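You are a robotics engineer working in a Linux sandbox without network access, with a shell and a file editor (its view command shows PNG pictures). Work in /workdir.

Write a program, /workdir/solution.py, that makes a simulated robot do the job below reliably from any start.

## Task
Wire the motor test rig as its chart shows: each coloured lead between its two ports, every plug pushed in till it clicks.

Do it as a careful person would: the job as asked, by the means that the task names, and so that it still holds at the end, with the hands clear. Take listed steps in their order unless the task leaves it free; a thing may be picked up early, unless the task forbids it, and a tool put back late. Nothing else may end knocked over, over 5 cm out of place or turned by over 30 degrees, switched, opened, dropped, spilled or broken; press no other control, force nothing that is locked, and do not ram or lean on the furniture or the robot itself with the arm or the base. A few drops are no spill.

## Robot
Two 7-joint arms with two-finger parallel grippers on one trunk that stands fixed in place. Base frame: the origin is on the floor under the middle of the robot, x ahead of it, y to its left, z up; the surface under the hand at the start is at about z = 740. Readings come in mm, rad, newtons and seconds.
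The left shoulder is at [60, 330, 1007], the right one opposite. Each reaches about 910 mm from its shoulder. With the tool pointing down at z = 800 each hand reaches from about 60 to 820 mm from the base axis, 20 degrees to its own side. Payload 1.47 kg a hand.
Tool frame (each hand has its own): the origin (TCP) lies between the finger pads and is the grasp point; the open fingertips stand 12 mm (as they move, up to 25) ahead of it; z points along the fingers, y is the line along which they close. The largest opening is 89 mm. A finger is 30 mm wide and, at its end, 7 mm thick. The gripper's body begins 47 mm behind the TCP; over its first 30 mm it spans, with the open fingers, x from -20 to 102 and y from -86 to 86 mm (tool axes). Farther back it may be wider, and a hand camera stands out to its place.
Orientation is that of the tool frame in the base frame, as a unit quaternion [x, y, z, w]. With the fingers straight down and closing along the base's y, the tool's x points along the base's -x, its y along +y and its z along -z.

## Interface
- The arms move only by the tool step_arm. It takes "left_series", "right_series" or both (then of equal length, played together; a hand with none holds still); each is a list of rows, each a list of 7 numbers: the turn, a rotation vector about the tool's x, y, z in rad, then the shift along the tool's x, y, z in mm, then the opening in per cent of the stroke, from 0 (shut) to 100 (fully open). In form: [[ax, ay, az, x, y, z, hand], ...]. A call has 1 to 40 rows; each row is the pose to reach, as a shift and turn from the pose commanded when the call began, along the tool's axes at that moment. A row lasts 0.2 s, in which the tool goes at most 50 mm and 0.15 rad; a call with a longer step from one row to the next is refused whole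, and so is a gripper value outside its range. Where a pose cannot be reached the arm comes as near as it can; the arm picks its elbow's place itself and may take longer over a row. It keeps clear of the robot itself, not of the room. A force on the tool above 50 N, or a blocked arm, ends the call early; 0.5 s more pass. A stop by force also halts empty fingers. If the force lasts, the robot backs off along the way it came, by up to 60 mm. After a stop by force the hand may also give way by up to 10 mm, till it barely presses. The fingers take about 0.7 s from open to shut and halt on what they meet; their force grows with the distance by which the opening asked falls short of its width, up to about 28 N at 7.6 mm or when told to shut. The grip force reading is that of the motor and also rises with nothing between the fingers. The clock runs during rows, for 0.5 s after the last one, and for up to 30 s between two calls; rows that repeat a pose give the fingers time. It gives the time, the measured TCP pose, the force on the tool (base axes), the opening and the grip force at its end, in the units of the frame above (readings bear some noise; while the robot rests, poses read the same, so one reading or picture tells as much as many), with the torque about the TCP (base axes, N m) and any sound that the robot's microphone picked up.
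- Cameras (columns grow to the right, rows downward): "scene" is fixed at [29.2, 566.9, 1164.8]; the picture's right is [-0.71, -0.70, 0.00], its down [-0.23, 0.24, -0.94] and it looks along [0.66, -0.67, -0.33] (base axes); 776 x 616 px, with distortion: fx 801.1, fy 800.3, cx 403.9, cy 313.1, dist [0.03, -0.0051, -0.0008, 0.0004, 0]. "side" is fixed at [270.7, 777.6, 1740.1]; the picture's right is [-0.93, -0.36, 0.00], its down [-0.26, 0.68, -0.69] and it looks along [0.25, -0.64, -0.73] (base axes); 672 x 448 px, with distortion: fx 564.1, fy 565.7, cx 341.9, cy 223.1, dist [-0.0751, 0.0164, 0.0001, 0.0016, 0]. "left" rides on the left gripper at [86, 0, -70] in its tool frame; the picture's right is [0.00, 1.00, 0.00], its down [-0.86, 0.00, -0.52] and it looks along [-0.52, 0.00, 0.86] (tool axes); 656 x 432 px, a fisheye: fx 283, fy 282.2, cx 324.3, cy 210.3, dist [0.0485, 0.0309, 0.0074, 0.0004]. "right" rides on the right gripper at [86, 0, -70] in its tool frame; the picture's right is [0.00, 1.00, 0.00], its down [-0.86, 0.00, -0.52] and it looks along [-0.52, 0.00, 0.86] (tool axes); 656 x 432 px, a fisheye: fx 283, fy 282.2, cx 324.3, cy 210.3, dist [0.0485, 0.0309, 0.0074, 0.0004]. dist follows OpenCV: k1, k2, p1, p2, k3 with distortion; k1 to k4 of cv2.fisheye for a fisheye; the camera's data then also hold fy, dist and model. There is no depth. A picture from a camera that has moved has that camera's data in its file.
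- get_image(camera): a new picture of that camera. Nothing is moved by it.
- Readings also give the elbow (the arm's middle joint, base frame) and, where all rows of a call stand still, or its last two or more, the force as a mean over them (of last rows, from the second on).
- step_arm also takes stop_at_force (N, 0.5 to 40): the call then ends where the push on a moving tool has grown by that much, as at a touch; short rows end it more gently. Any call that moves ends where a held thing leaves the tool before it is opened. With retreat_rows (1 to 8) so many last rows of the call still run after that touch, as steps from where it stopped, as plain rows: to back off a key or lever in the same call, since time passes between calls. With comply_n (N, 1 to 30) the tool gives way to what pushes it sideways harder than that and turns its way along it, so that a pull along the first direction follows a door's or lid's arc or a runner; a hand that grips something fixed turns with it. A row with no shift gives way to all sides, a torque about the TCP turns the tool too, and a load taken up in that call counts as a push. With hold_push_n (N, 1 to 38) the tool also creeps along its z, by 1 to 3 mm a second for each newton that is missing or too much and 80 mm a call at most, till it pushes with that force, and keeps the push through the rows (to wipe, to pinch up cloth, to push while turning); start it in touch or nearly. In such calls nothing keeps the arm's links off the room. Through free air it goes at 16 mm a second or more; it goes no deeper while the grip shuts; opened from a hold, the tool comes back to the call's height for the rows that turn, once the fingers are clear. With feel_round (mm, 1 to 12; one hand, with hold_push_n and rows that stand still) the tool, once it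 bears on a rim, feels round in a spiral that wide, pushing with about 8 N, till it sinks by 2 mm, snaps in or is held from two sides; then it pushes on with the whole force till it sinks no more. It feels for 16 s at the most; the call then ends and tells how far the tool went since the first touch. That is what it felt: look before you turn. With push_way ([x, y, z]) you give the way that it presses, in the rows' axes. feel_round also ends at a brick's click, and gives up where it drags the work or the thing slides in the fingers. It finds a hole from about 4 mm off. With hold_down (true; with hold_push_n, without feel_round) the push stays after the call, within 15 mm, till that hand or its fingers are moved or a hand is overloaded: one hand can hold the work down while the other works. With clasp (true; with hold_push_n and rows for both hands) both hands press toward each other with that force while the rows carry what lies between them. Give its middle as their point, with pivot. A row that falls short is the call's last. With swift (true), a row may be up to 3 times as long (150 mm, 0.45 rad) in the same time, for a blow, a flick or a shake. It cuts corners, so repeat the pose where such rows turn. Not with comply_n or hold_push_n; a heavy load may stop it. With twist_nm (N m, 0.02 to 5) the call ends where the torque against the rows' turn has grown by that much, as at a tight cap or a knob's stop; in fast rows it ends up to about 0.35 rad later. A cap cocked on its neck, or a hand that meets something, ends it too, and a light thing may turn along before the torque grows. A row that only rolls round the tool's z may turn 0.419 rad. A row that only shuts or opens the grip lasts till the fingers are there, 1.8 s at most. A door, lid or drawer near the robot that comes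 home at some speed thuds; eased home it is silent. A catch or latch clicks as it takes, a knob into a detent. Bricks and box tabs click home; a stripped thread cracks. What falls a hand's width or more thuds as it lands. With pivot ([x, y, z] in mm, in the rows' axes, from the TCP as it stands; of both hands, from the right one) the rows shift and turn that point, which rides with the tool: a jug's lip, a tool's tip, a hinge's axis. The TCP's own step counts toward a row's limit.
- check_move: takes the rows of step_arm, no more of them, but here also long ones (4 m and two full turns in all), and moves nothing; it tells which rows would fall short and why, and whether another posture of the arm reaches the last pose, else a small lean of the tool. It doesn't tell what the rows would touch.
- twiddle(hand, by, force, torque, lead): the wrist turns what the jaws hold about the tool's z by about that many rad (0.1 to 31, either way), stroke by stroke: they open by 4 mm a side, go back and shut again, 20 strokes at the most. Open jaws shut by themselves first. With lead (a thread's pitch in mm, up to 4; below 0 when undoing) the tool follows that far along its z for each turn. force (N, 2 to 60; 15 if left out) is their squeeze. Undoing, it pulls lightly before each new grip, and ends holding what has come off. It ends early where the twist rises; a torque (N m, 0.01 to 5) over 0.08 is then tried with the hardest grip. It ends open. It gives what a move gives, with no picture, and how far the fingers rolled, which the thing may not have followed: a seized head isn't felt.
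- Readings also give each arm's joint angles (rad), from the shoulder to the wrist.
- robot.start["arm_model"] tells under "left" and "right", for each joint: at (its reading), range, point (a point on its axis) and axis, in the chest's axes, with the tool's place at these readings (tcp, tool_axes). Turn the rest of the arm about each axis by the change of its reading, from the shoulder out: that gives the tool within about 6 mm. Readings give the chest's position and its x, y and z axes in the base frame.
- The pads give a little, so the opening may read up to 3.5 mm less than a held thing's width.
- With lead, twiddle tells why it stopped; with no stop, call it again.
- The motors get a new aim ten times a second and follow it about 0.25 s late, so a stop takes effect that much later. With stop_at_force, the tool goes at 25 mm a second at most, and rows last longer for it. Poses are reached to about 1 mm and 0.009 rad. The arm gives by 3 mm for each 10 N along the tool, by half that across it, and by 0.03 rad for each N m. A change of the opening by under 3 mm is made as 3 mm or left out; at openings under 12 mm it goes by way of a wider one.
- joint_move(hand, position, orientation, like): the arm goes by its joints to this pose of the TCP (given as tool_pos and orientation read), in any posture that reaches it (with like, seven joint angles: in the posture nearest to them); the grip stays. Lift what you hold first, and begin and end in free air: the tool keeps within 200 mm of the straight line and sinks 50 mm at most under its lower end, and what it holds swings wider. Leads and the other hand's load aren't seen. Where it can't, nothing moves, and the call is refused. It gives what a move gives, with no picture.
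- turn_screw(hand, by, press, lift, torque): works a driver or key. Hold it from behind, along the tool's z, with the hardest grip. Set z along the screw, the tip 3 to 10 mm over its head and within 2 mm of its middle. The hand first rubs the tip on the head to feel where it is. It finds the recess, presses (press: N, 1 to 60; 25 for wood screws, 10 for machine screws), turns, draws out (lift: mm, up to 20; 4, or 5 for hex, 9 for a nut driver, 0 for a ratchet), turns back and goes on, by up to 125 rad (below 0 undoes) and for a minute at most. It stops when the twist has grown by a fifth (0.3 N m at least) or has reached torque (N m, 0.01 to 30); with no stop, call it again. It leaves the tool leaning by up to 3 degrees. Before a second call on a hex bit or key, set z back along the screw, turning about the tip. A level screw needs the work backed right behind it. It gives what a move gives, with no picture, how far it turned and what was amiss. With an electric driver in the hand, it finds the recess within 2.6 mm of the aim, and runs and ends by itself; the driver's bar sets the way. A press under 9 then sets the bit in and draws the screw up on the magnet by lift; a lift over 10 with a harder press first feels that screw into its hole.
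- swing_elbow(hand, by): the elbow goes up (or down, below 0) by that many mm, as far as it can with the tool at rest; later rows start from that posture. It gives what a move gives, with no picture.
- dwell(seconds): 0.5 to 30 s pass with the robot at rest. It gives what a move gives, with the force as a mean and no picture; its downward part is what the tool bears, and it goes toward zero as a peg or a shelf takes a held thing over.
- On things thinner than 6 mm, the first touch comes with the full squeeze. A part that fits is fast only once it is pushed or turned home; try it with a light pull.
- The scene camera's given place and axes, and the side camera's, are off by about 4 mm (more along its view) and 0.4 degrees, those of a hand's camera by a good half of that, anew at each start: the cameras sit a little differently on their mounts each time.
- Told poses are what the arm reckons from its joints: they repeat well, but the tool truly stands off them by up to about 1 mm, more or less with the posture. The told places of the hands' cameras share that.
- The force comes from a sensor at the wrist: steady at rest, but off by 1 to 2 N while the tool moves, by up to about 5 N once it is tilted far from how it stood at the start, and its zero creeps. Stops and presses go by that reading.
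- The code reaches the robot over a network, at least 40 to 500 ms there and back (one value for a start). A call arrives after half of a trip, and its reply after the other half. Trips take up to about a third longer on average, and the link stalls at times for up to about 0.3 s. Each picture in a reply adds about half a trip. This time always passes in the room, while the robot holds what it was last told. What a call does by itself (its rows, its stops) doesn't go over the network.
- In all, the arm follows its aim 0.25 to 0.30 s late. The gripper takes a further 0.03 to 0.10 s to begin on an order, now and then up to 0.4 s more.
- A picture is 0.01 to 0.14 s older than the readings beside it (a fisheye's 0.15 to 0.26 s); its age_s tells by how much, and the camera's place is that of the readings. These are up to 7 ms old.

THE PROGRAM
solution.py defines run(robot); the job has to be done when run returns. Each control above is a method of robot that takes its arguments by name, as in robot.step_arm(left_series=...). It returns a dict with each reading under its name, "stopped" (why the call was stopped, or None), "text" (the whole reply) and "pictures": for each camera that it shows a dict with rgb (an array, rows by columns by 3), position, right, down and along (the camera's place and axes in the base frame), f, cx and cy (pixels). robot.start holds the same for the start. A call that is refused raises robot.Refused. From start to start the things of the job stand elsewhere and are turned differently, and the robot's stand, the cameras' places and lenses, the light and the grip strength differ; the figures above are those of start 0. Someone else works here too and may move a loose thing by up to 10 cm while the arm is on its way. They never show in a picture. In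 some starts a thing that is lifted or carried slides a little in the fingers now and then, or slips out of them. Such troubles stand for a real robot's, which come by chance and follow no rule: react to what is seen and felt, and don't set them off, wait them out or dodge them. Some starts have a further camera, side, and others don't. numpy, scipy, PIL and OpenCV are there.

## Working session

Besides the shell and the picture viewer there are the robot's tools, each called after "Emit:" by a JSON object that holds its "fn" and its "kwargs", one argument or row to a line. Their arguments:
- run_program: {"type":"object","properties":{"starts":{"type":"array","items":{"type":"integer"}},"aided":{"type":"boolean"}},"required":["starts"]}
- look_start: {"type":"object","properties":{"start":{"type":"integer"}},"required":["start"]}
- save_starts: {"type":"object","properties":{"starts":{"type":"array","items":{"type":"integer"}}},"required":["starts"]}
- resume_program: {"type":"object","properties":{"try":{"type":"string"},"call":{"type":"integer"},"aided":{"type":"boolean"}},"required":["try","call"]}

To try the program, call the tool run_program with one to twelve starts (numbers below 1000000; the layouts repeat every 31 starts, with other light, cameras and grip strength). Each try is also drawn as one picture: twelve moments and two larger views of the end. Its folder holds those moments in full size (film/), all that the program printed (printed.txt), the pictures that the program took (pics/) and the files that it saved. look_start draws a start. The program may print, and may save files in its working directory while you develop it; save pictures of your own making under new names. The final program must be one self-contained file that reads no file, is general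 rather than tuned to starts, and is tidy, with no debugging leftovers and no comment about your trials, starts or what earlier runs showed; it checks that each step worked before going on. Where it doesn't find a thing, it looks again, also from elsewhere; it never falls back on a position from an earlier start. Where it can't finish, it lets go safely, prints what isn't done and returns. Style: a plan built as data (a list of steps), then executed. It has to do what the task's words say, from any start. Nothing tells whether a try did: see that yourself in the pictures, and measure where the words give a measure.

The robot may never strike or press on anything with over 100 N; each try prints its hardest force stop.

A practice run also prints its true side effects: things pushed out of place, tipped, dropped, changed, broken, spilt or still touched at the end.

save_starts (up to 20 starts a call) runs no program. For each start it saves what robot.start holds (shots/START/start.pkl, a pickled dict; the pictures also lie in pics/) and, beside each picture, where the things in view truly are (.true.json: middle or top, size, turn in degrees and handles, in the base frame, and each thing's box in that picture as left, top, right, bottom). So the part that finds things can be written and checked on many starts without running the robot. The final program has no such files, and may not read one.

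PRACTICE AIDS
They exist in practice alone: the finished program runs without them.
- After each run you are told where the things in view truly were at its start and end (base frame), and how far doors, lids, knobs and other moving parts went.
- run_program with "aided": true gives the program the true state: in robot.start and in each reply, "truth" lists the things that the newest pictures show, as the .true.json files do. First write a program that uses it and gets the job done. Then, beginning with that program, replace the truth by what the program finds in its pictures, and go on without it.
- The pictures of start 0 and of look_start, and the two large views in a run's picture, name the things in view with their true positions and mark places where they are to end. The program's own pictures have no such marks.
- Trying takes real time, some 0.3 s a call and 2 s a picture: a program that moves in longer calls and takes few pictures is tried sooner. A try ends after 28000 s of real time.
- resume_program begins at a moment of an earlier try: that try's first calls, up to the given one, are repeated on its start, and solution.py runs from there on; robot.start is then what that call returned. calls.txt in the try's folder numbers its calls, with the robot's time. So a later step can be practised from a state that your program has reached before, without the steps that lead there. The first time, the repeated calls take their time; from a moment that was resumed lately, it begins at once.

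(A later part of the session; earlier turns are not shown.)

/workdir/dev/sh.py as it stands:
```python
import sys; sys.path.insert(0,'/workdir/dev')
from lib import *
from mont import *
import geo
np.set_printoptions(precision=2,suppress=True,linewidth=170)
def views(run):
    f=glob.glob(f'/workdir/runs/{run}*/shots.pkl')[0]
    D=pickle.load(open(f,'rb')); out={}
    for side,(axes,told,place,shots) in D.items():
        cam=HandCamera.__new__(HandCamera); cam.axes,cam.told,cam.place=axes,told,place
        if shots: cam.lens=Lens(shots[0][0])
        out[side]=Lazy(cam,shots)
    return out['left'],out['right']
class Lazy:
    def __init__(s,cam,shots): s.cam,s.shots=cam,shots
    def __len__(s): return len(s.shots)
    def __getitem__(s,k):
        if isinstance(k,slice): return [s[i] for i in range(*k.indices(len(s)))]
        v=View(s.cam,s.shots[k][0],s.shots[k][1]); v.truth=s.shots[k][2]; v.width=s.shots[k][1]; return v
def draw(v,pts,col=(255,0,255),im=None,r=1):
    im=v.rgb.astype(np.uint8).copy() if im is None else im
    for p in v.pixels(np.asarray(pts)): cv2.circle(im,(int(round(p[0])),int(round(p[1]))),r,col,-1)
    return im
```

```bash
cd /workdir; ls; ls src dev runs; wc -l src/*; cat src/00_head.py
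```

```text
dev
pics
runs
shots
solution.py
src
start0
view
dev:
__pycache__
a1.py
a2.py
a3.py
a4.py
a5.py
a6.py
a7.py
arm.py
b1.py
b2.py
b3.py
b4.py
b5.py
b6.py
b7.py
build.py
geo.py
kin.py
lib.py
mont.py
sh.py
show.py
t1.py
v.py
x1.py
x2.py

runs:
003_start0
004_start0
005_start0
006_start0
006_start11
006_start21
007_start0
008_start0
008_start11
008_start2

src:
00_head.py
10_view.py
20_rig.py
30_plug.py
35_cord.py
40_arm.py
50_job.py
   96 src/00_head.py
  143 src/10_view.py
  114 src/20_rig.py
  133 src/30_plug.py
   85 src/35_cord.py
  197 src/40_arm.py
  471 src/50_job.py
 1239 total
"""Wire the motor test rig as its chart shows.

Lengths are in mm and angles in degrees unless a name says otherwise; places are in the base frame.
"""
import itertools
import time
from dataclasses import dataclass

import cv2
import numpy as np
from scipy import ndimage, optimize
from scipy.spatial.transform import Rotation

# ---------------------------------------------------------------- what the things look like
COLOURS = ("yellow", "red", "black", "white", "blue")
TABLE = 740.0
UP = np.array([0.0, 0.0, 1.0])

# A plug, along its axis from the middle of its coloured body.
BODY_RADIUS, BODY_HALF = 6.0, 14.0
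BOOT_RADIUS, BOOT_END = 4.0, -24.0
PIN_LENGTH = {"yellow": 14.0, "blue": 14.0, "red": 9.5, "black": 9.5, "white": 9.5}
PIN_RADIUS = {"yellow": 1.75, "blue": 1.75, "red": 2.75, "black": 2.75, "white": 2.75}
LYING = TABLE + BODY_RADIUS
CORD_RADIUS, CORD_LENGTH = 2.0, 370.0

# The rig, from its leftmost port: depth into the boxes, distance to the right, height above the ports.
PORT_NAMES = ("stop box OUT", "speed controller STOP", "speed controller POWER", "speed controller MOTOR",
              "supply MAIN", "supply AUX", "test motor DRIVE", "test motor SENSOR",
              "rev counter PULSE", "rev counter POWER")
PORT_ALONG = np.array([0.0, 67, 110, 153, 213, 257, 316, 360, 417, 461])
PORT_RADIUS = np.array([2.0, 2, 3, 3, 3, 3, 3, 2, 2, 3])
PORT_HEIGHT = 38.0
BOXES = ((-30, 30, "yellow"), (45, 177, None), (191, 279, "black"), (293, 381, "blue"), (395, 483, "white"))
WALL_ALONG = 695.0
# What stands up there, as (front, left end, right end, top): boxes, stop button, knob and fins, motor, chart.
SOLIDS = ((-2, -34, 487, 30), (6, -26, 26, 57), (6, 50, 180, 50), (4, 290, 392, 77), (90, 0, 480, 350))

# The chart: where its lines leave the drawn boxes, how far it leans back, and what its inks take from the paper.
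CHART_DEPTH, CHART_HEIGHT, CHART_LEAN = 190.0, 137.0, 28.0
INKS = {"yellow": (0.1, 0.3, 0.95), "red": (0.25, 0.68, 0.68), "blue": (0.8, 0.55, 0.15), "black": (0.58, 0.58, 0.58)}

# The hand, in its tool frame.
STROKE = 88.8
FINGER_HALF, FINGER_THICK = 15.0, 7.0
FINGER_EDGES = (((15, 45.5, 12.1), (15, 49.5, 12.1), (0, 0, 1)), ((12, 45.0, 12), (-12, 45.0, 12), (0, -1, 0)),
                ((-15, 45.3, 8), (-15, 45.3, -20), (0, -1, 0)), ((15, 53.3, 5), (15, 53.3, -12), (0, 1, 0)))

# How it works: the fingers' lean, the TCP behind a held body's middle, and the TCP's heights.
LEAN, GRIP_BACK = 10.0, 7.5
CARRY_HEIGHT, LOOK_HEIGHT, REST_HEIGHT = 838.0, 850.0, 950.0
PLUG_ROOM, CORD_ROOM = 17.0, 15.0

_print, _log = print, open("log.txt", "w") if __name__ != "lib" else None  # DEV
def print(*a): _print(*a, file=_log, flush=True); _log and str(a[0])[:1] not in " =" and _print(*a)  # DEV


def unit(v):
    return v / np.linalg.norm(v, axis=-1, keepdims=True)


def ramp(x, low, high):
    return np.clip((x - low) / (high - low), 0.0, 1.0)


def wrap(angle):
    return (angle + 180.0) % 360.0 - 180.0


def heading(yaw):
    """The level unit vector at this yaw, and the one to its left."""
    c, s = np.cos(np.radians(yaw)), np.sin(np.radians(yaw))
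    return np.array([c, s, 0.0]), np.array([-s, c, 0.0])


def grid(*axes):
    return np.stack(np.meshgrid(*axes, indexing="ij"), -1).reshape(-1, len(axes)).astype(float)


def span(low, high, step):
    return np.arange(low, high + step / 2, step)


def climb(score, start, steps):
    """The nearest maximum of a score."""
    start = np.asarray(start, float)
    simplex = np.vstack([start, start + np.diag(steps)])
    return optimize.minimize(lambda x: -score(x), start, method="Nelder-Mead",
                             options=dict(initial_simplex=simplex, xatol=0.03, fatol=1e-4)).x


def tip_ahead(opening):
    """How far the fingertips stand ahead of the TCP at this opening."""
    return 25.4 - 13.4 * (max(opening - 10.0, 0.0) / (STROKE - 10.0)) ** 2.5
```

```bash
cd /workdir; cat src/50_job.py
```

```text
# ---------------------------------------------------------------- the job
def table_pose(place, yaw, lean):
    """The pose over a place in which the fingertips just touch the table."""
    tilt = np.radians(lean)
    return np.r_[place[:2], TABLE + tip_ahead(20.0) * np.cos(tilt) + FINGER_HALF * np.sin(tilt)], grip_rotation(yaw, lean)


def plug_pose(plug):
    return table_pose(plug.point(-GRIP_BACK), plug.yaw, LEAN)


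def port_pose(rig, port, colour, gap):
    """The pose that holds a plug with the tip of its pin this far from a port."""
    place = rig.point(-gap - PIN_LENGTH[colour] - BODY_HALF - GRIP_BACK, PORT_ALONG[port])
    return shifted(table_pose(place, rig.yaw, LEAN), UP * (PORT_HEIGHT - BODY_RADIUS))


def times_near(place, places, within=12.0):
    return sum(np.linalg.norm((place - other)[:2]) < within for other in places)


class Job:
    """What is known of the bench, and the steps of the work."""

    def __init__(self, robot):
        self.left, self.right = self.hands = Hand(robot, "left"), Hand(robot, "right")
        self.start_pictures = robot.start["pictures"]
        self.rig = self.chart = self.order = None
        self.chart_views, self.overviews = [], []
        self.loose = {colour: [] for colour in COLOURS}
        self.standing = {}
        self.clicked = {}
        self.tugged, self.tried = [], []

    # ------------------------------------------------------------ moving about
    def other(self, hand):
        return self.right if hand is self.left else self.left

    def park(self, hand):
        if hand.rest is not None and np.linalg.norm(hand.pos - hand.rest[0]) > 10.0:
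            hand.fly(hand.rest)

    def bring(self, hand, pose):
        """Take the other hand out of the way and this one to a pose in free air."""
        self.park(self.other(hand))
        hand.fly(pose)

    def nearer_first(self, place):
        return sorted(self.hands, key=lambda hand: -hand.chain.outward * place[1])

    def clear(self, pose, opening):
        """Whether the hand keeps off the rig and the plugs that stand in it."""
        depth, along, height = self.rig.local(hand_points(pose, opening)).T
        solids = SOLIDS + tuple((BOOT_END - BODY_HALF - 4, PORT_ALONG[port] - 10, PORT_ALONG[port] + 10, 9)
                                for port in self.standing)
        return not any(((depth > front) & (along > first) & (along < last) & (height < top)).any()
                       for front, first, last, top in solids)

    def let_go(self):
        """Open any hand that is down at the work or shut, and raise it."""
        for hand in self.hands:
            if hand.opening < 20.0:
                hand.move(opening=20.0, rest=1)
            if hand.pos[2] < CARRY_HEIGHT - 5.0:
                hand.move(raised(hand.aim, LOOK_HEIGHT), step=20.0)
            if hand.opening < STROKE - 2.0:
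                back = min(0.0, self.rig.origin[0] - 60.0 - hand.pos[0])
                hand.move(shifted(hand.aim, np.array([back, 0.0, 8.0])), opening=STROKE)

    # ------------------------------------------------------------ looking
    def find_rig(self):
        """Find the rig roughly, from where the hands start or else from further places."""
        views = []
        for hand in self.hands:
            hand.camera.calibrate([self.start_pictures[hand.side]])
            views.append(View(hand.camera, self.start_pictures[hand.side], hand.width))
        self.rig = find_boxes(views)
        for y in (180.0, 60.0, 280.0):
            if self.rig is None:
                self.left.fly(self.left.facing_rig(np.array([540.0, y, 940.0]), 20.0))
                views.append(self.left.view())
                self.rig = find_boxes(views[2:])
        if self.rig is None:
            raise Trouble("the rig is nowhere to be seen")
        wall = self.right.chain.wall = self.rig.point(along=WALL_ALONG)[1]
        self.left.rest = np.array([500.0, 330.0, REST_HEIGHT]), grip_rotation(0.0)
        self.right.rest = np.array([500.0, max(wall + 195.0, -360.0), REST_HEIGHT]), grip_rotation(0.0)

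    def survey(self, side):
        """Measure the ports as one hand sees them, and take its pictures of the chart and the leads."""
        hand, alongs = (self.left, (180.0, 50.0)) if side == "left" else (self.right, (284.0, 414.0))
        pictures = []

        def snap(pose):
            self.bring(hand, pose)
            pictures.append(hand.picture())

        snap(hand.facing_rig(self.rig.point(-85.0, alongs[0], 185.0), 48.0))
        for along in alongs:
            snap((self.rig.point(-165.0, along, 150.0), grip_rotation(0.0, 20.0)))
        for along in alongs[::-1]:
            snap((self.rig.point(-150.0, along, 48.0), grip_rotation(0.0, 48.0)))
        hand.camera.calibrate(pictures)
        views = [View(hand.camera, picture, hand.width) for picture in pictures]
        hand.rig = find_ports(views[3:], self.rig)
        for along in (np.mean(alongs), alongs[0]):
            if hand.rig is None:
                self.bring(hand, (self.rig.point(-175.0, along, 48.0), grip_rotation(0.0, 50.0)))
                views.append(hand.view())
                hand.rig = find_ports(views[3:], self.rig)
        if hand.rig is None:
            raise Trouble("the %s hand does not see the ports" % side)
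        self.chart_views.append(views[0])
        self.overviews += views[1:3]

    def study(self):
        """Read the chart, find the leads and settle their order."""
        self.rig = Rig((self.left.rig.origin + self.right.rig.origin) / 2, (self.left.rig.yaw + self.right.rig.yaw) / 2)
        self.chart = read_chart(self.chart_views, self.rig)
        for hand, along in ((self.right, 350.0), (self.left, 110.0), (self.left, 220.0)):
            if self.chart is None:
                self.bring(hand, hand.facing_rig(self.rig.point(-70.0, along, 195.0), 45.0))
                self.chart_views.append(hand.view())
                self.chart = read_chart(self.chart_views, self.rig)
        if self.chart is None:
            raise Trouble("the chart cannot be read")
        for colour in COLOURS:
            self.note_plugs(self.overviews, colour)
        self.order = best_order(self.overviews, self.rig, self.chart, self.loose)
        print(' ', self.order)  # DEV

    def note_plugs(self, views, colour):
        """Bring what is known of a lead's loose plugs up to date."""
        found = find_plugs(views, self.rig, colour)
        for port, view in itertools.product(self.standing, views):
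            ray = self.rig.point(-BODY_HALF, PORT_ALONG[port]) - view.origin
            shadow = view.origin + ray * (LYING - view.origin[2]) / ray[2]
            found = [plug for plug in found if self.standing[port] != colour or np.linalg.norm(plug.place - shadow) > 14.0]
        for plug in found:
            view = min(views, key=lambda view: np.linalg.norm(view.origin - plug.place))
            plug.room = side_room(view, plug.point(span(-20, 13, 3)), BODY_RADIUS).min()
        unseen = [plug for plug in self.loose[colour]
                  if colours_at(views, plug.point(span(-40, 40, 20)), [])[1].min() < 0.5
                  and all(np.linalg.norm(plug.place - other.place) > 25.0 for other in found)]
        self.loose[colour] = (found + unseen)[:2 - list(self.standing.values()).count(colour)]
        print("  see", [str(p) + " r%.0f" % p.room for p in found], "unseen", len(unseen))  # DEV

    def search(self, colour):
        """Look the bench over from several places till a loose plug of this colour shows."""
        alongs = [np.mean(PORT_ALONG[list(self.chart[colour])]), 230.0, 70.0, 390.0, -60.0, 500.0]
        for depth, along in itertools.product((-90.0, -220.0, -30.0), alongs):
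            place = self.rig.point(depth, along)
            for hand in self.nearer_first(place)[:1]:
                if hand.chain.allows(hand.above(place, 880.0)):
                    self.bring(hand, hand.above(place, 880.0))
                    self.note_plugs([hand.view()], colour)
            if self.loose[colour]:
                return
        raise Trouble("no loose %s plug is to be seen" % colour)

    def look_at_ports(self, hand, ports):
        """See from above which plugs stand in these ports; the gap that each leaves to its box."""
        self.bring(hand, hand.above(hand.rig.point(-25.0, np.mean(PORT_ALONG[list(ports)]))))
        view, gaps = hand.view(), {}
        for port in ports:
            colour = next(colour for colour in COLOURS if port in self.chart[colour])
            plug = plug_in_port(view, hand.rig, port, colour)
            if plug is None:
                self.standing.pop(port, None)
                self.clicked.pop(port, None)
            else:
                self.standing[port] = colour
                gaps[port] = -BODY_HALF - hand.rig.local(plug.place)[0]
        return view, gaps

    # ------------------------------------------------------------ choosing
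    def can_wire(self, hand, plug, port):
        """Whether a hand can take a plug as it lies to a port."""
        grasp, ready = plug_pose(plug), port_pose(hand.rig, port, plug.colour, 5.0)
        home = port_pose(hand.rig, port, plug.colour, -PIN_LENGTH[plug.colour] - 4.0)
        return self.clear(grasp, 24.0) and hand.chain.allows(
            raised(grasp, CARRY_HEIGHT), grasp, raised(grasp, CARRY_HEIGHT), raised(ready, CARRY_HEIGHT), ready, home)

    def hand_for(self, plug, port):
        middle = (plug.place + 2 * self.rig.point(along=PORT_ALONG[port])) / 3
        return next((hand for hand in self.nearer_first(middle) if self.can_wire(hand, plug, port)), None)

    def next_pair(self, colour):
        """A loose plug and its port: left to left and right to right, first on the side that the lead moves to."""
        plugs = sorted(self.loose[colour], key=lambda plug: -plug.place[1])
        ports = [port for port in self.chart[colour] if port not in self.standing]
        offsets = [self.rig.local(plug.place)[1] for plug in plugs]
        if len(plugs) < len(ports):
            return plugs[0], min(ports, key=lambda port: abs(PORT_ALONG[port] - offsets[0]))
        if len(ports) == 1:
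            return plugs[0], ports[0]

        def drawback(end):
            crossing = (PORT_ALONG[ports[end]] - offsets[1 - end]) * (1, -1)[end]
            hindered = plugs[end].room < PLUG_ROOM or self.hand_for(plugs[end], ports[end]) is None
            return 0.1 * crossing + 100.0 * (crossing > -15.0) + 50.0 * hindered

        end = min((0, 1), key=drawback)
        return plugs[end], ports[end]

    def cord_grasps(self, hand, view, plug, cord):
        """Places where a hand can take a plug's cord, the best first: (mm from the plug, yaw, pose, opening)."""
        line = np.vstack([plug.point(np.array([-16.0, -20.0])), cord])
        rooms = side_room(view, line, np.r_[BODY_RADIUS, [BOOT_RADIUS] * 2, [CORD_RADIUS] * (len(line) - 3)])
        grasps = []
        for index in range(4, len(line) - 4, 2):
            spot, toward = line[index - 3:index + 4].mean(0), line[index - 4] - line[index + 4]
            yaw, room = np.degrees(np.arctan2(toward[1], toward[0])), rooms[index - 4:index + 5].min()
            opening = np.clip(room - FINGER_THICK + BOOT_RADIUS, 13.0, 22.0)
            cost = (4.0 * index + 30.0 * max(0.0, CORD_ROOM - room) - 4.0 * min(room, 22.0)
                    + 80.0 * times_near(spot, self.tugged))
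            for turn in sorted((yaw, yaw + 180.0), key=lambda turn: abs(wrap(turn))):
                pose = table_pose(spot, turn, 0.0)
                if self.clear(pose, opening) and hand.chain.allows(raised(pose, LOOK_HEIGHT), pose):
                    grasps.append((cost, (4.0 * index, yaw, pose, opening)))
                    break
        return [grasp for _, grasp in sorted(grasps, key=lambda entry: entry[0])]

    def plan_tug(self, hand, view, plug, port):
        """Where to take a plug's cord and where to draw it, so that the plug comes to lie free and in reach."""
        cord = trace_cord([view], plug, 190.0)
        least = 25.0 + 20.0 * min(times_near(plug.place, self.tugged, 70.0), 3)
        for length, yaw, grasp, opening in self.cord_grasps(hand, view, plug, cord)[:6]:
            near, spot = length < 44.0, np.r_[grasp[0][:2], LYING]
            back, left, turn = grid(span(-40, 180, 10), span(-140, 140, 10), (0, 45, -45, 90, -90) if near else [0]).T
            targets = Plug(plug.colour, spot, yaw).point(-back, left, 0 * back)
            turns = Rotation.from_euler("z", turn[:, None], degrees=True)
            bodies = targets[:, None] + np.einsum("mij,kj->mki", turns.as_matrix(), plug.point(span(-24, 24, 8)) - spot)
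            depth, along, _ = self.rig.local(bodies[:, 3]).T
            possible = ((np.hypot(back, left) >= least) & (near | (abs(left) <= 0.5 * back)) & (depth < -60.0)
                        & (depth > -330.0) & (along > -90.0) & (along < PORT_ALONG[-1] + 110.0))
            for other in set(self.chart[plug.colour]) & set(self.standing):
                anchor = self.rig.point(BOOT_END - BODY_HALF, PORT_ALONG[other])
                possible &= np.linalg.norm(targets - anchor, axis=1) < CORD_LENGTH - length - 30.0
            gaps = open_ground(view, plug, cord, bodies).min(1)
            cost = np.hypot(np.maximum(back, -3.0 * back), 2.0 * left) + 3.0 * abs(turn) + 14.0 * np.maximum(28.0 - gaps, 0.0)
            for choice in [k for k in np.argsort(cost) if possible[k]][:300]:
                end = grasp[0] + targets[choice] - spot, turns[choice] * grasp[1]
                landed = Plug(plug.colour, bodies[choice, 3], wrap(plug.yaw + turn[choice]))
                if self.clear(end, 20.0) and self.hand_for(landed, port) and hand.chain.allows(grasp, end):
                    print("  tug at %d open %.0f move %s gap %.0f to" % (length, opening, (back[choice], left[choice], turn[choice]) * np.ones(3), gaps[choice]), landed)  # DEV
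                    return hand, grasp, opening, end
        return None

    # ------------------------------------------------------------ handling
    def touch_down(self, hand, pose):
        """Lower the fingertips from just above the plugs onto the table; how far above it they stop."""
        hand.move(*(shifted(pose, height * UP) for height in (12, 9, 6, 4, 2.5, 1.5, 0.5, -0.5, -1.5)), stop_at_force=3.0)
        return hand.pos[2] - pose[0][2]

    def reach_down(self, hand, pose, opening):
        """Go down with narrow fingers, part the hanging cords by opening them, and go on to the table."""
        self.bring(hand, raised(pose, LOOK_HEIGHT))
        low = shifted(pose, 15.0 * UP)
        hand.move(raised(pose, LOOK_HEIGHT - 20.0), opening=12.5, rest=3)
        if not (hand.move(shifted(low, 8.0 * UP), low, step=15.0) and hand.move(opening=opening)):
            return np.inf
        return self.touch_down(hand, pose)

    def tug(self, hand, view, plug, port):
        """Draw a plug out into the open by its cord."""
        plan = self.plan_tug(hand, view, plug, port) or self.plan_tug(self.other(hand), view, plug, port)
        if plan is None:
            raise Trouble("there is no way to draw the %s free" % plug)
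        hand, grasp, opening, end = plan
        self.tugged.append(grasp[0])
        if self.reach_down(hand, grasp, opening) > 12.0:
            raise Trouble("something is in the way of the %s cord" % plug.colour)
        hand.move(opening=0.0, rest=1)
        if hand.move(shifted(grasp, 14.0 * UP), step=5.0) and hand.width > 1.0:
            if hand.move(shifted(end, 14.0 * UP), shifted(end, 4.0 * UP), step=5.0, stop_at_force=4.0):
                plug.place = end[0] + (end[1] * grasp[1].inv()).apply(plug.place - grasp[0])
        self.let_go()

    def pick(self, hand, plug):
        """Take a plug off the table by its body."""
        grasp = plug_pose(plug)
        opening = min(plug.room - FINGER_THICK + BODY_RADIUS, 24.0)
        if self.reach_down(hand, grasp, opening) > 2.0:
            raise Trouble("the fingers met something beside the %s" % plug)
        hand.move(opening=0.0, rest=1)
        if abs(hand.width - 2 * BODY_RADIUS) > 1.6:
            raise Trouble("the fingers did not close on the %s" % plug)
        hand.view()  # DEV
        lifted = shifted(grasp, 14.0 * UP - 8.0 * heading(plug.yaw)[0])
        if not hand.move(lifted, raised(lifted, CARRY_HEIGHT), step=12.0):
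            raise Trouble("the %s plug did not come along" % plug.colour)

    def lay_down(self, hand, plug):
        """Put a held plug back where it lay."""
        grasp = plug_pose(plug)
        if hand.move(raised(hand.aim, CARRY_HEIGHT), raised(grasp, CARRY_HEIGHT), shifted(grasp, 20.0 * UP), step=20.0):
            self.touch_down(hand, shifted(grasp, 2.0 * UP))
        self.let_go()

    def press(self, hand, port, colour, force, feel):
        """Push the held plug at its port, feeling for the hole; True at the click."""
        inward = heading(hand.rig.yaw)[0]
        tip = hand.rig.point(along=PORT_ALONG[port]) - port_pose(hand.rig, port, colour, 0.0)[0]
        way, pivot = hand.aim[1].inv().apply([inward, tip]).tolist()
        hand.move(rest=12, hold_push_n=force, feel_round=feel, push_way=way, pivot=pivot)
        print("  press", force, feel, "entered %.1f" % self.entered(hand, port, colour), hand.rot.as_euler("ZXY", degrees=True))  # DEV
        return "snap" in hand.heard

    def entered(self, hand, port, colour):
        """How far the held plug's pin stands past the face of the box."""
        return (hand.pos - port_pose(hand.rig, port, colour, 0.0)[0]) @ heading(hand.rig.yaw)[0]

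    def plug_in(self, hand, plug, port):
        """Take a loose plug to its port and push it home."""
        colour = plug.colour
        self.pick(hand, plug)
        ready = port_pose(hand.rig, port, colour, 6.0)
        if not hand.move(raised(port_pose(hand.rig, port, colour, 25.0), CARRY_HEIGHT), step=20.0):
            raise Trouble("the %s plug was lost on its way" % colour)
        hand.view()  # DEV
        for force, feel in ((30.0, 4.0), (38.0, 7.0)):
            if not hand.move(shifted(ready, 14.0 * UP * (hand.pos[2] > ready[0][2] + 14.0)), ready, step=12.0, rest=1):
                raise Trouble("the %s plug was lost before its port" % colour)
            click = self.press(hand, port, colour, force, feel)
            if click or self.entered(hand, port, colour) > 5.0:
                break
        else:
            hand.move(port_pose(hand.rig, port, colour, 20.0), step=6.0)
            self.lay_down(hand, plug)
            raise Trouble("the %s plug did not find the %s port" % (colour, PORT_NAMES[port]))
        click = click or self.press(hand, port, colour, 38.0, 2.0)
        self.loose[colour] = [other for other in self.loose[colour] if other is not plug]
        self.let_go()
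        view, gaps = self.look_at_ports(hand, [port])
        if click and port in gaps:
            self.clicked[port] = hand, gaps[port]
        self.note_plugs([view], colour)

    def push_home(self, port):
        """Take hold of a plug that stands in its port without having clicked, and push again."""
        colour = self.standing[port]
        hand = self.nearer_first(self.rig.point(along=PORT_ALONG[port]))[0]
        gap = self.look_at_ports(hand, [port])[1].get(port)
        if gap is None:
            return
        grasp = port_pose(hand.rig, port, colour, gap - PIN_LENGTH[colour] + 2.0)
        self.bring(hand, raised(grasp, LOOK_HEIGHT))
        hand.move(raised(grasp, CARRY_HEIGHT), opening=22.0, rest=3)
        if not hand.move(grasp, step=5.0, stop_at_force=3.0):
            raise Trouble("the fingers met something at the %s port" % PORT_NAMES[port])
        hand.move(opening=0.0, rest=1)
        firm = abs(hand.width - 2 * BODY_RADIUS) < 1.6
        click = self.press(hand, port, colour, 38.0, 2.0)
        self.let_go()
        gap = self.look_at_ports(hand, [port])[1].get(port)
        usual = np.median([other for by, other in self.clicked.values() if by is hand] or [0.0])
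        if gap is not None and (click or firm and gap < usual + 1.0):
            self.clicked[port] = hand, gap

    def advance(self, colour):
        """Do the next thing that a lead needs."""
        for port in self.chart[colour]:
            if port in self.standing and port not in self.clicked:
                return self.push_home(port)
        if not self.loose[colour]:
            self.search(colour)
        plug, port = self.next_pair(colour)
        place = plug.point(-15.0)
        hands = [self.hand_for(plug, port)] + self.nearer_first(place)
        hand = next((hand for hand in hands if hand and hand.chain.allows(hand.above(place))), None)
        if hand is None:
            raise Trouble("the %s is out of reach" % plug)
        self.bring(hand, hand.above(place))
        view = hand.view()
        self.note_plugs([view], colour)
        if not self.loose[colour]:
            return None
        plug, port = self.next_pair(colour)
        able = self.can_wire(hand, plug, port)
        print("  next", plug, "r%.0f" % plug.room, hand.side[0] + str(len(hand.shots) - 1), "port", port, "" if able else "unable")  # DEV
        if np.linalg.norm((plug.point(-15.0) - place)[:2]) > 35.0 or not able and self.hand_for(plug, port):
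            return None
        if able and plug.room >= PLUG_ROOM and times_near(plug.place, self.tried) < 2:
            self.tried.append(plug.place)
            return self.plug_in(hand, plug, port)
        return self.tug(hand, view, plug, port)

    def wire(self, colour):
        """Plug in both ends of a lead."""
        mishaps = 0
        for _ in range(24):
            if self.is_wired(colour) or mishaps > 6:
                break
            try:
                self.advance(colour)
            except Trouble as trouble:
                print("Trying again:", trouble)
                mishaps += 1
                self.let_go()
        if not self.is_wired(colour):
            raise Trouble("the %s lead is not in yet" % colour)

    def inspect(self):
        """See that every plug that has clicked still stands as deep in its port."""
        for hand in self.hands:
            waiting = sorted(port for port, (by, _) in self.clicked.items() if by is hand)
            while waiting:
                ports = [port for port in waiting if PORT_ALONG[port] < PORT_ALONG[waiting[0]] + 105.0]
                waiting = waiting[len(ports):]
                for port, gap in self.look_at_ports(hand, ports)[1].items():
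                    if gap > self.clicked[port][1] + 2.0:
                        del self.clicked[port]

    def withdraw(self):
        self.let_go()
        for hand in self.hands:
            self.park(hand)

    def is_wired(self, colour):
        return all(port in self.clicked for port in self.chart[colour])

    def open_leads(self):
        return [colour for colour in self.order if not self.is_wired(colour)]


# ---------------------------------------------------------------- the plan
PREPARATION = [("find_rig",), ("survey", "left"), ("survey", "right"), ("study",)]
ROUNDS = 3


def wiring_plan(job):
    return [("wire", colour) for colour in job.open_leads()] + [("inspect",)]


def execute(job, plan, go_on=False):
    """Carry out a list of steps; True if all of them worked."""
    worked = True
    for name, *arguments in plan:
        print("==", name, arguments)  # DEV
        try:
            getattr(job, name)(*arguments)
        except (Trouble, job.left.robot.Refused) as trouble:
            print("%s: %s" % (" ".join([name, *arguments]), trouble))
            worked = False
            if not go_on:
                break
    return worked


def run(robot):
    np.set_printoptions(precision=1, suppress=True, linewidth=170)  # DEV
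    job = Job(robot)
    import atexit, pickle  # DEV
    try:  # DEV
        return work(job)  # DEV
    finally:  # DEV
        pickle.dump({h.side: (h.camera.axes, h.camera.told, h.camera.place, h.shots) for h in job.hands}, open("shots.pkl", "wb"))  # DEV
def work(job):  # DEV
    if not execute(job, PREPARATION):
        execute(job, [("withdraw",)])
        print("Not done: no lead is plugged in.")
        return
    for _ in range(ROUNDS):
        if job.open_leads():
            execute(job, wiring_plan(job), go_on=True)
    execute(job, [("withdraw",)])
    for colour in job.open_leads():
        print("Not done: the %s lead, from %s to %s." % (colour, *(PORT_NAMES[port] for port in job.chart[colour])))
    if not job.open_leads():
        print("All five leads are plugged in as the chart shows.")
```

```bash
cd /workdir; cat src/40_arm.py; cat dev/b7.py; cat dev/build.py
```

```text
# ---------------------------------------------------------------- arms
def tool_rotation(yaw=0.0, tilt=0.0, roll=0.0):
    """Fingers down with the camera behind; tilt swings the fingers forward, roll swings them to the left."""
    return Rotation.from_euler("ZXY", [yaw, roll, 180.0 - tilt], degrees=True)


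def grip_rotation(yaw, lean=LEAN):
    """The working attitude: the camera leads in the direction of yaw, and the fingers lean that way."""
    return tool_rotation(yaw + 180.0, -lean)


def between(start, end, step=40.0, turn=0.12):
    """Evenly spaced poses on the straight way to the end pose."""
    twist = (start[1].inv() * end[1]).as_rotvec()
    count = int(max(1, np.ceil(np.linalg.norm(end[0] - start[0]) / step), np.ceil(np.linalg.norm(twist) / turn)))
    return [(start[0] + (end[0] - start[0]) * k / count, start[1] * Rotation.from_rotvec(twist * k / count))
            for k in range(1, count + 1)]


def raised(pose, height):
    return np.r_[pose[0][:2], height], pose[1]


def shifted(pose, shift):
    return pose[0] + shift, pose[1]


def hand_points(pose, opening):
    """Points on the outside of the fingers, their links, the gripper's body and the camera."""
    half, tip = opening / 2, tip_ahead(opening)
    points = np.vstack([grid((-FINGER_HALF, FINGER_HALF), [half + FINGER_THICK], (tip, tip - 18, tip - 35)),
                        grid((-12, 12), [half + 24], (tip - 38, tip - 55)),
                        grid((-24, 24), (0, 30, 52 + 0.8 * half), (-42, -75)),
                        grid((70, 88, 106), (0, 16), (-58, -90))])
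    return pose[0] + pose[1].apply(np.vstack([points, points * (1, -1, 1)]))


class Chain:
    """An arm's joints, to tell beforehand what posture a move leads to and whether that is sound."""

    def __init__(self, start, side):
        model = start["arm_model"][side]
        self.outward = 1.0 if side == "left" else -1.0
        chest = np.array(start["chest position"])
        self.at, self.limits = np.array(model["at"]), np.array(model["range"])
        self.points, self.axes = np.array(model["point"]) + chest, unit(np.array(model["axis"]))
        self.tcp, self.tool = np.array(model["tcp"]) + chest, np.array(model["tool_axes"]).T
        self.wall = -np.inf

    def frames(self, angles):
        turn, shift, points, axes = np.eye(3), np.zeros(3), [], []
        for point, axis, change in zip(self.points, self.axes, angles - self.at):
            points.append(turn @ point + shift)
            axes.append(turn @ axis)
            turn = turn @ cv2.Rodrigues(axis * change)[0]
            shift = points[-1] - turn @ point
        return turn @ self.tcp + shift, turn @ self.tool, np.array(points), np.array(axes)

    def approach(self, angles, pose, rounds, free=np.ones(7)):
        """The least change of the free joints that reaches a pose, or None."""
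        target = pose[1].as_matrix()
        for _ in range(rounds):
            tcp, tool, points, axes = self.frames(angles)
            error = np.r_[pose[0] - tcp, 200.0 * cv2.Rodrigues(target @ tool.T)[0].ravel()]
            if np.linalg.norm(error) < 0.3:
                return angles
            jacobian = np.r_[np.cross(axes, tcp - points).T, 200.0 * axes.T] * free
            change = jacobian.T @ np.linalg.solve(jacobian @ jacobian.T + 4.0 * np.eye(6), error)
            angles = angles + change * min(1.0, 0.4 / abs(change).max())
        return None

    def bearing(self, pos):
        return np.degrees(np.arctan2(*(pos - self.points[0])[1::-1]))

    def posture(self, pose):
        """The posture with the elbow straight up that reaches a pose, or None if it isn't sound."""
        bearing = self.bearing(pose[0])
        yaw = np.degrees(np.arctan2(*pose[1].apply([-1, 0, 0])[1::-1]))
        wrist = np.radians(wrap(180.0 + self.outward * (yaw - bearing)))
        seed = np.array([-self.outward * np.radians(bearing), 0.4, 0.0, 2.0, 0.0, 0.8, wrist])
        angles = self.approach(seed, pose, 25, np.array([1, 1, 0, 1, 1, 1, 1]))
        if angles is None:
            return None
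        angles[6] = np.radians(wrap(np.degrees(angles[6])))
        return angles if self.sound(angles) else None

    def follow(self, angles, poses):
        """The posture after a row of poses, or None if one on the way isn't sound."""
        for pose in poses:
            angles = self.approach(angles, pose, 8)
            if angles is None or not self.sound(angles, 0.0):
                return None
        return angles

    def allows(self, first, *poses):
        """Whether the arm can take up the first pose and go on in straight lines through the others."""
        angles, path = self.posture(first), [first]
        for pose in poses:
            path += between(path[-1], pose, 60.0, 0.3)
        return angles is not None and self.follow(angles, path[1:]) is not None

    def sound(self, angles, spare=0.04):
        within = ((angles > self.limits[:, 0] + 0.01 + spare) & (angles < self.limits[:, 1] - 0.01 - spare)).all()
        return within and angles[3] > 0.7 + 2 * spare and angles[5] > 0.15 and self.wall_gap(angles) > 12.0 + 200 * spare

    def wall_gap(self, angles):
        """How far the elbow's housing, the wrist and the hand stay from the wall on the right."""
        tcp, _, points, axes = self.frames(angles)
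        return min(points[3, 1] - 75.0 * abs(axes[3, 1]) - 52.0, points[5, 1] - 115.0, tcp[1] - 110.0) - self.wall


class Trouble(Exception):
    """A step that did not work out."""


class Hand:
    """One arm with its gripper and camera."""

    def __init__(self, robot, side):
        self.robot, self.side = robot, side
        self.chain = Chain(robot.start, side)
        self._read(robot.start)
        self.aim = (self.pos, self.rot)
        self.opening = self.width
        self.rig = self.rest = None
        self.camera = HandCamera(robot.start["pictures"][side], self.pos, self.rot)

    def _read(self, reply):
        self.pos = np.array(reply[self.side + "_tool_pos"], float)
        self.rot = Rotation.from_quat(reply[self.side + "_orientation"])
        self.angles = np.array(reply[self.side + "_joint angles"], float)
        self.width = reply[self.side + "_grip_width"]
        self.force = np.array(reply[self.side + "_contact_force"], float)
        self.stopped = reply["stopped"] or ""
        self.heard = str(reply.get("heard", ""))
        odd = {k: v for k, v in reply.items() if k not in self.robot.start and "allow" not in k and "stopped" not in k and "mean" not in k}  # DEV
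        print("    t%.0f %s %s y%.0f w%.1f F%s q%s gap%.0f %s %s" % (reply["t"], self.side[0], self.pos, self.rot.as_euler("ZYX", degrees=True)[0], self.width, self.force, self.angles[[2, 6]], min(self.chain.wall_gap(self.angles), 999), self.stopped[self.stopped.find(':') + 1:][:90], odd or ""))  # DEV

    def picture(self):
        time.sleep(0.3)
        reply = self.robot.get_image(camera=self.side)
        self.truth = reply.get("truth")  # DEV
        self.shots = getattr(self, "shots", []) + [(reply["pictures"][self.side], self.width, self.truth)]  # DEV
        return reply["pictures"][self.side]

    def view(self):
        return View(self.camera, self.picture(), self.width)

    def move(self, *poses, opening=None, step=40.0, rest=0, **options):
        """Go along straight lines through the poses; True if nothing stopped the call."""
        self.opening = self.opening if opening is None else opening
        path = [self.aim]
        for pose in poses or [self.aim]:
            path += between(path[-1], pose, step)
        path = path[1:] + path[-1:] * rest
        for first in range(0, len(path), 40):
            back = self.aim[1].inv()
            rows = [[*(back * rot).as_rotvec().tolist(), *back.apply(pos - self.aim[0]).tolist(),
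                     float(min(100.0, 100.0 * self.opening / STROKE))] for pos, rot in path[first:first + 40]]
            self._read(self.robot.step_arm(**{self.side + "_series": rows}, **options))
            self.aim = path[first:first + 40][-1]
            if self.stopped or "hold_push_n" in options or np.linalg.norm(self.aim[0] - self.pos) > 6.0:
                self.aim = (self.pos, self.rot)
            if self.stopped:
                return False
        return True

    def fly(self, pose):
        """Go by the joints, through free air, to a pose with the elbow up."""
        angles = self.chain.posture(pose)
        if angles is None:
            raise Trouble("the %s hand has no sound posture at %s" % (self.side, pose[0].round()))
        try:
            self._read(self.robot.joint_move(hand=self.side, position=pose[0].tolist(),
                                             orientation=pose[1].as_quat().tolist(), like=angles.tolist()))
        except self.robot.Refused as refusal:
            raise Trouble("the %s hand's move was refused: %s" % (self.side, refusal)) from None
        self.aim = pose
        if self.stopped or np.linalg.norm(pose[0] - self.pos) > 6.0:
            self.aim = (self.pos, self.rot)
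            raise Trouble("the %s hand was stopped on its way" % self.side)

    def facing_rig(self, pos, tilt):
        """The pose at this place whose camera looks most nearly straight ahead."""
        for turn in (0, 8, 16, 24, 32):
            pose = (pos, tool_rotation(self.chain.outward * turn, tilt))
            angles = self.chain.posture(pose)
            if angles is not None and angles[6] < 0:
                return pose
        raise Trouble("the %s hand cannot look ahead from %s" % (self.side, pos.round()))

    def above(self, place, height=LOOK_HEIGHT):
        """The pose whose camera is straight above a place."""
        rot = grip_rotation(0.0, 15.0)
        return np.r_[(place - rot.apply(self.camera.place))[:2], height], rot


from sh import *
for s,y0 in ((0,205),(9,155),(11,105)):
  d=load(s); rig=Rig(np.array([705,y0,778.]),0.)
  for side,alongs in (('left',(180,50)),('right',(284,414))):
    ch=Chain(d,side); ch.wall=y0-695 if side=='right' else -np.inf
    print(s,side,[ch.posture((rig.point(dp,a,48.),grip_rotation(0,ln))) for a in alongs for dp,ln in ((-150,48),(-175,50))])
import glob,sys
txt=''.join(open(f).read() for f in sorted(glob.glob('/workdir/src/*.py')))
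open('/workdir/dev/lib.py','w').write(txt)
if len(sys.argv)>1:
    if sys.argv[1]=='final':
        txt=''.join(l for l in txt.splitlines(True) if not l.rstrip().endswith('# DEV'))
    elif sys.argv[1]!='dev': txt+=open(sys.argv[1]).read()
    open('/workdir/solution.py','w').write(txt)
```

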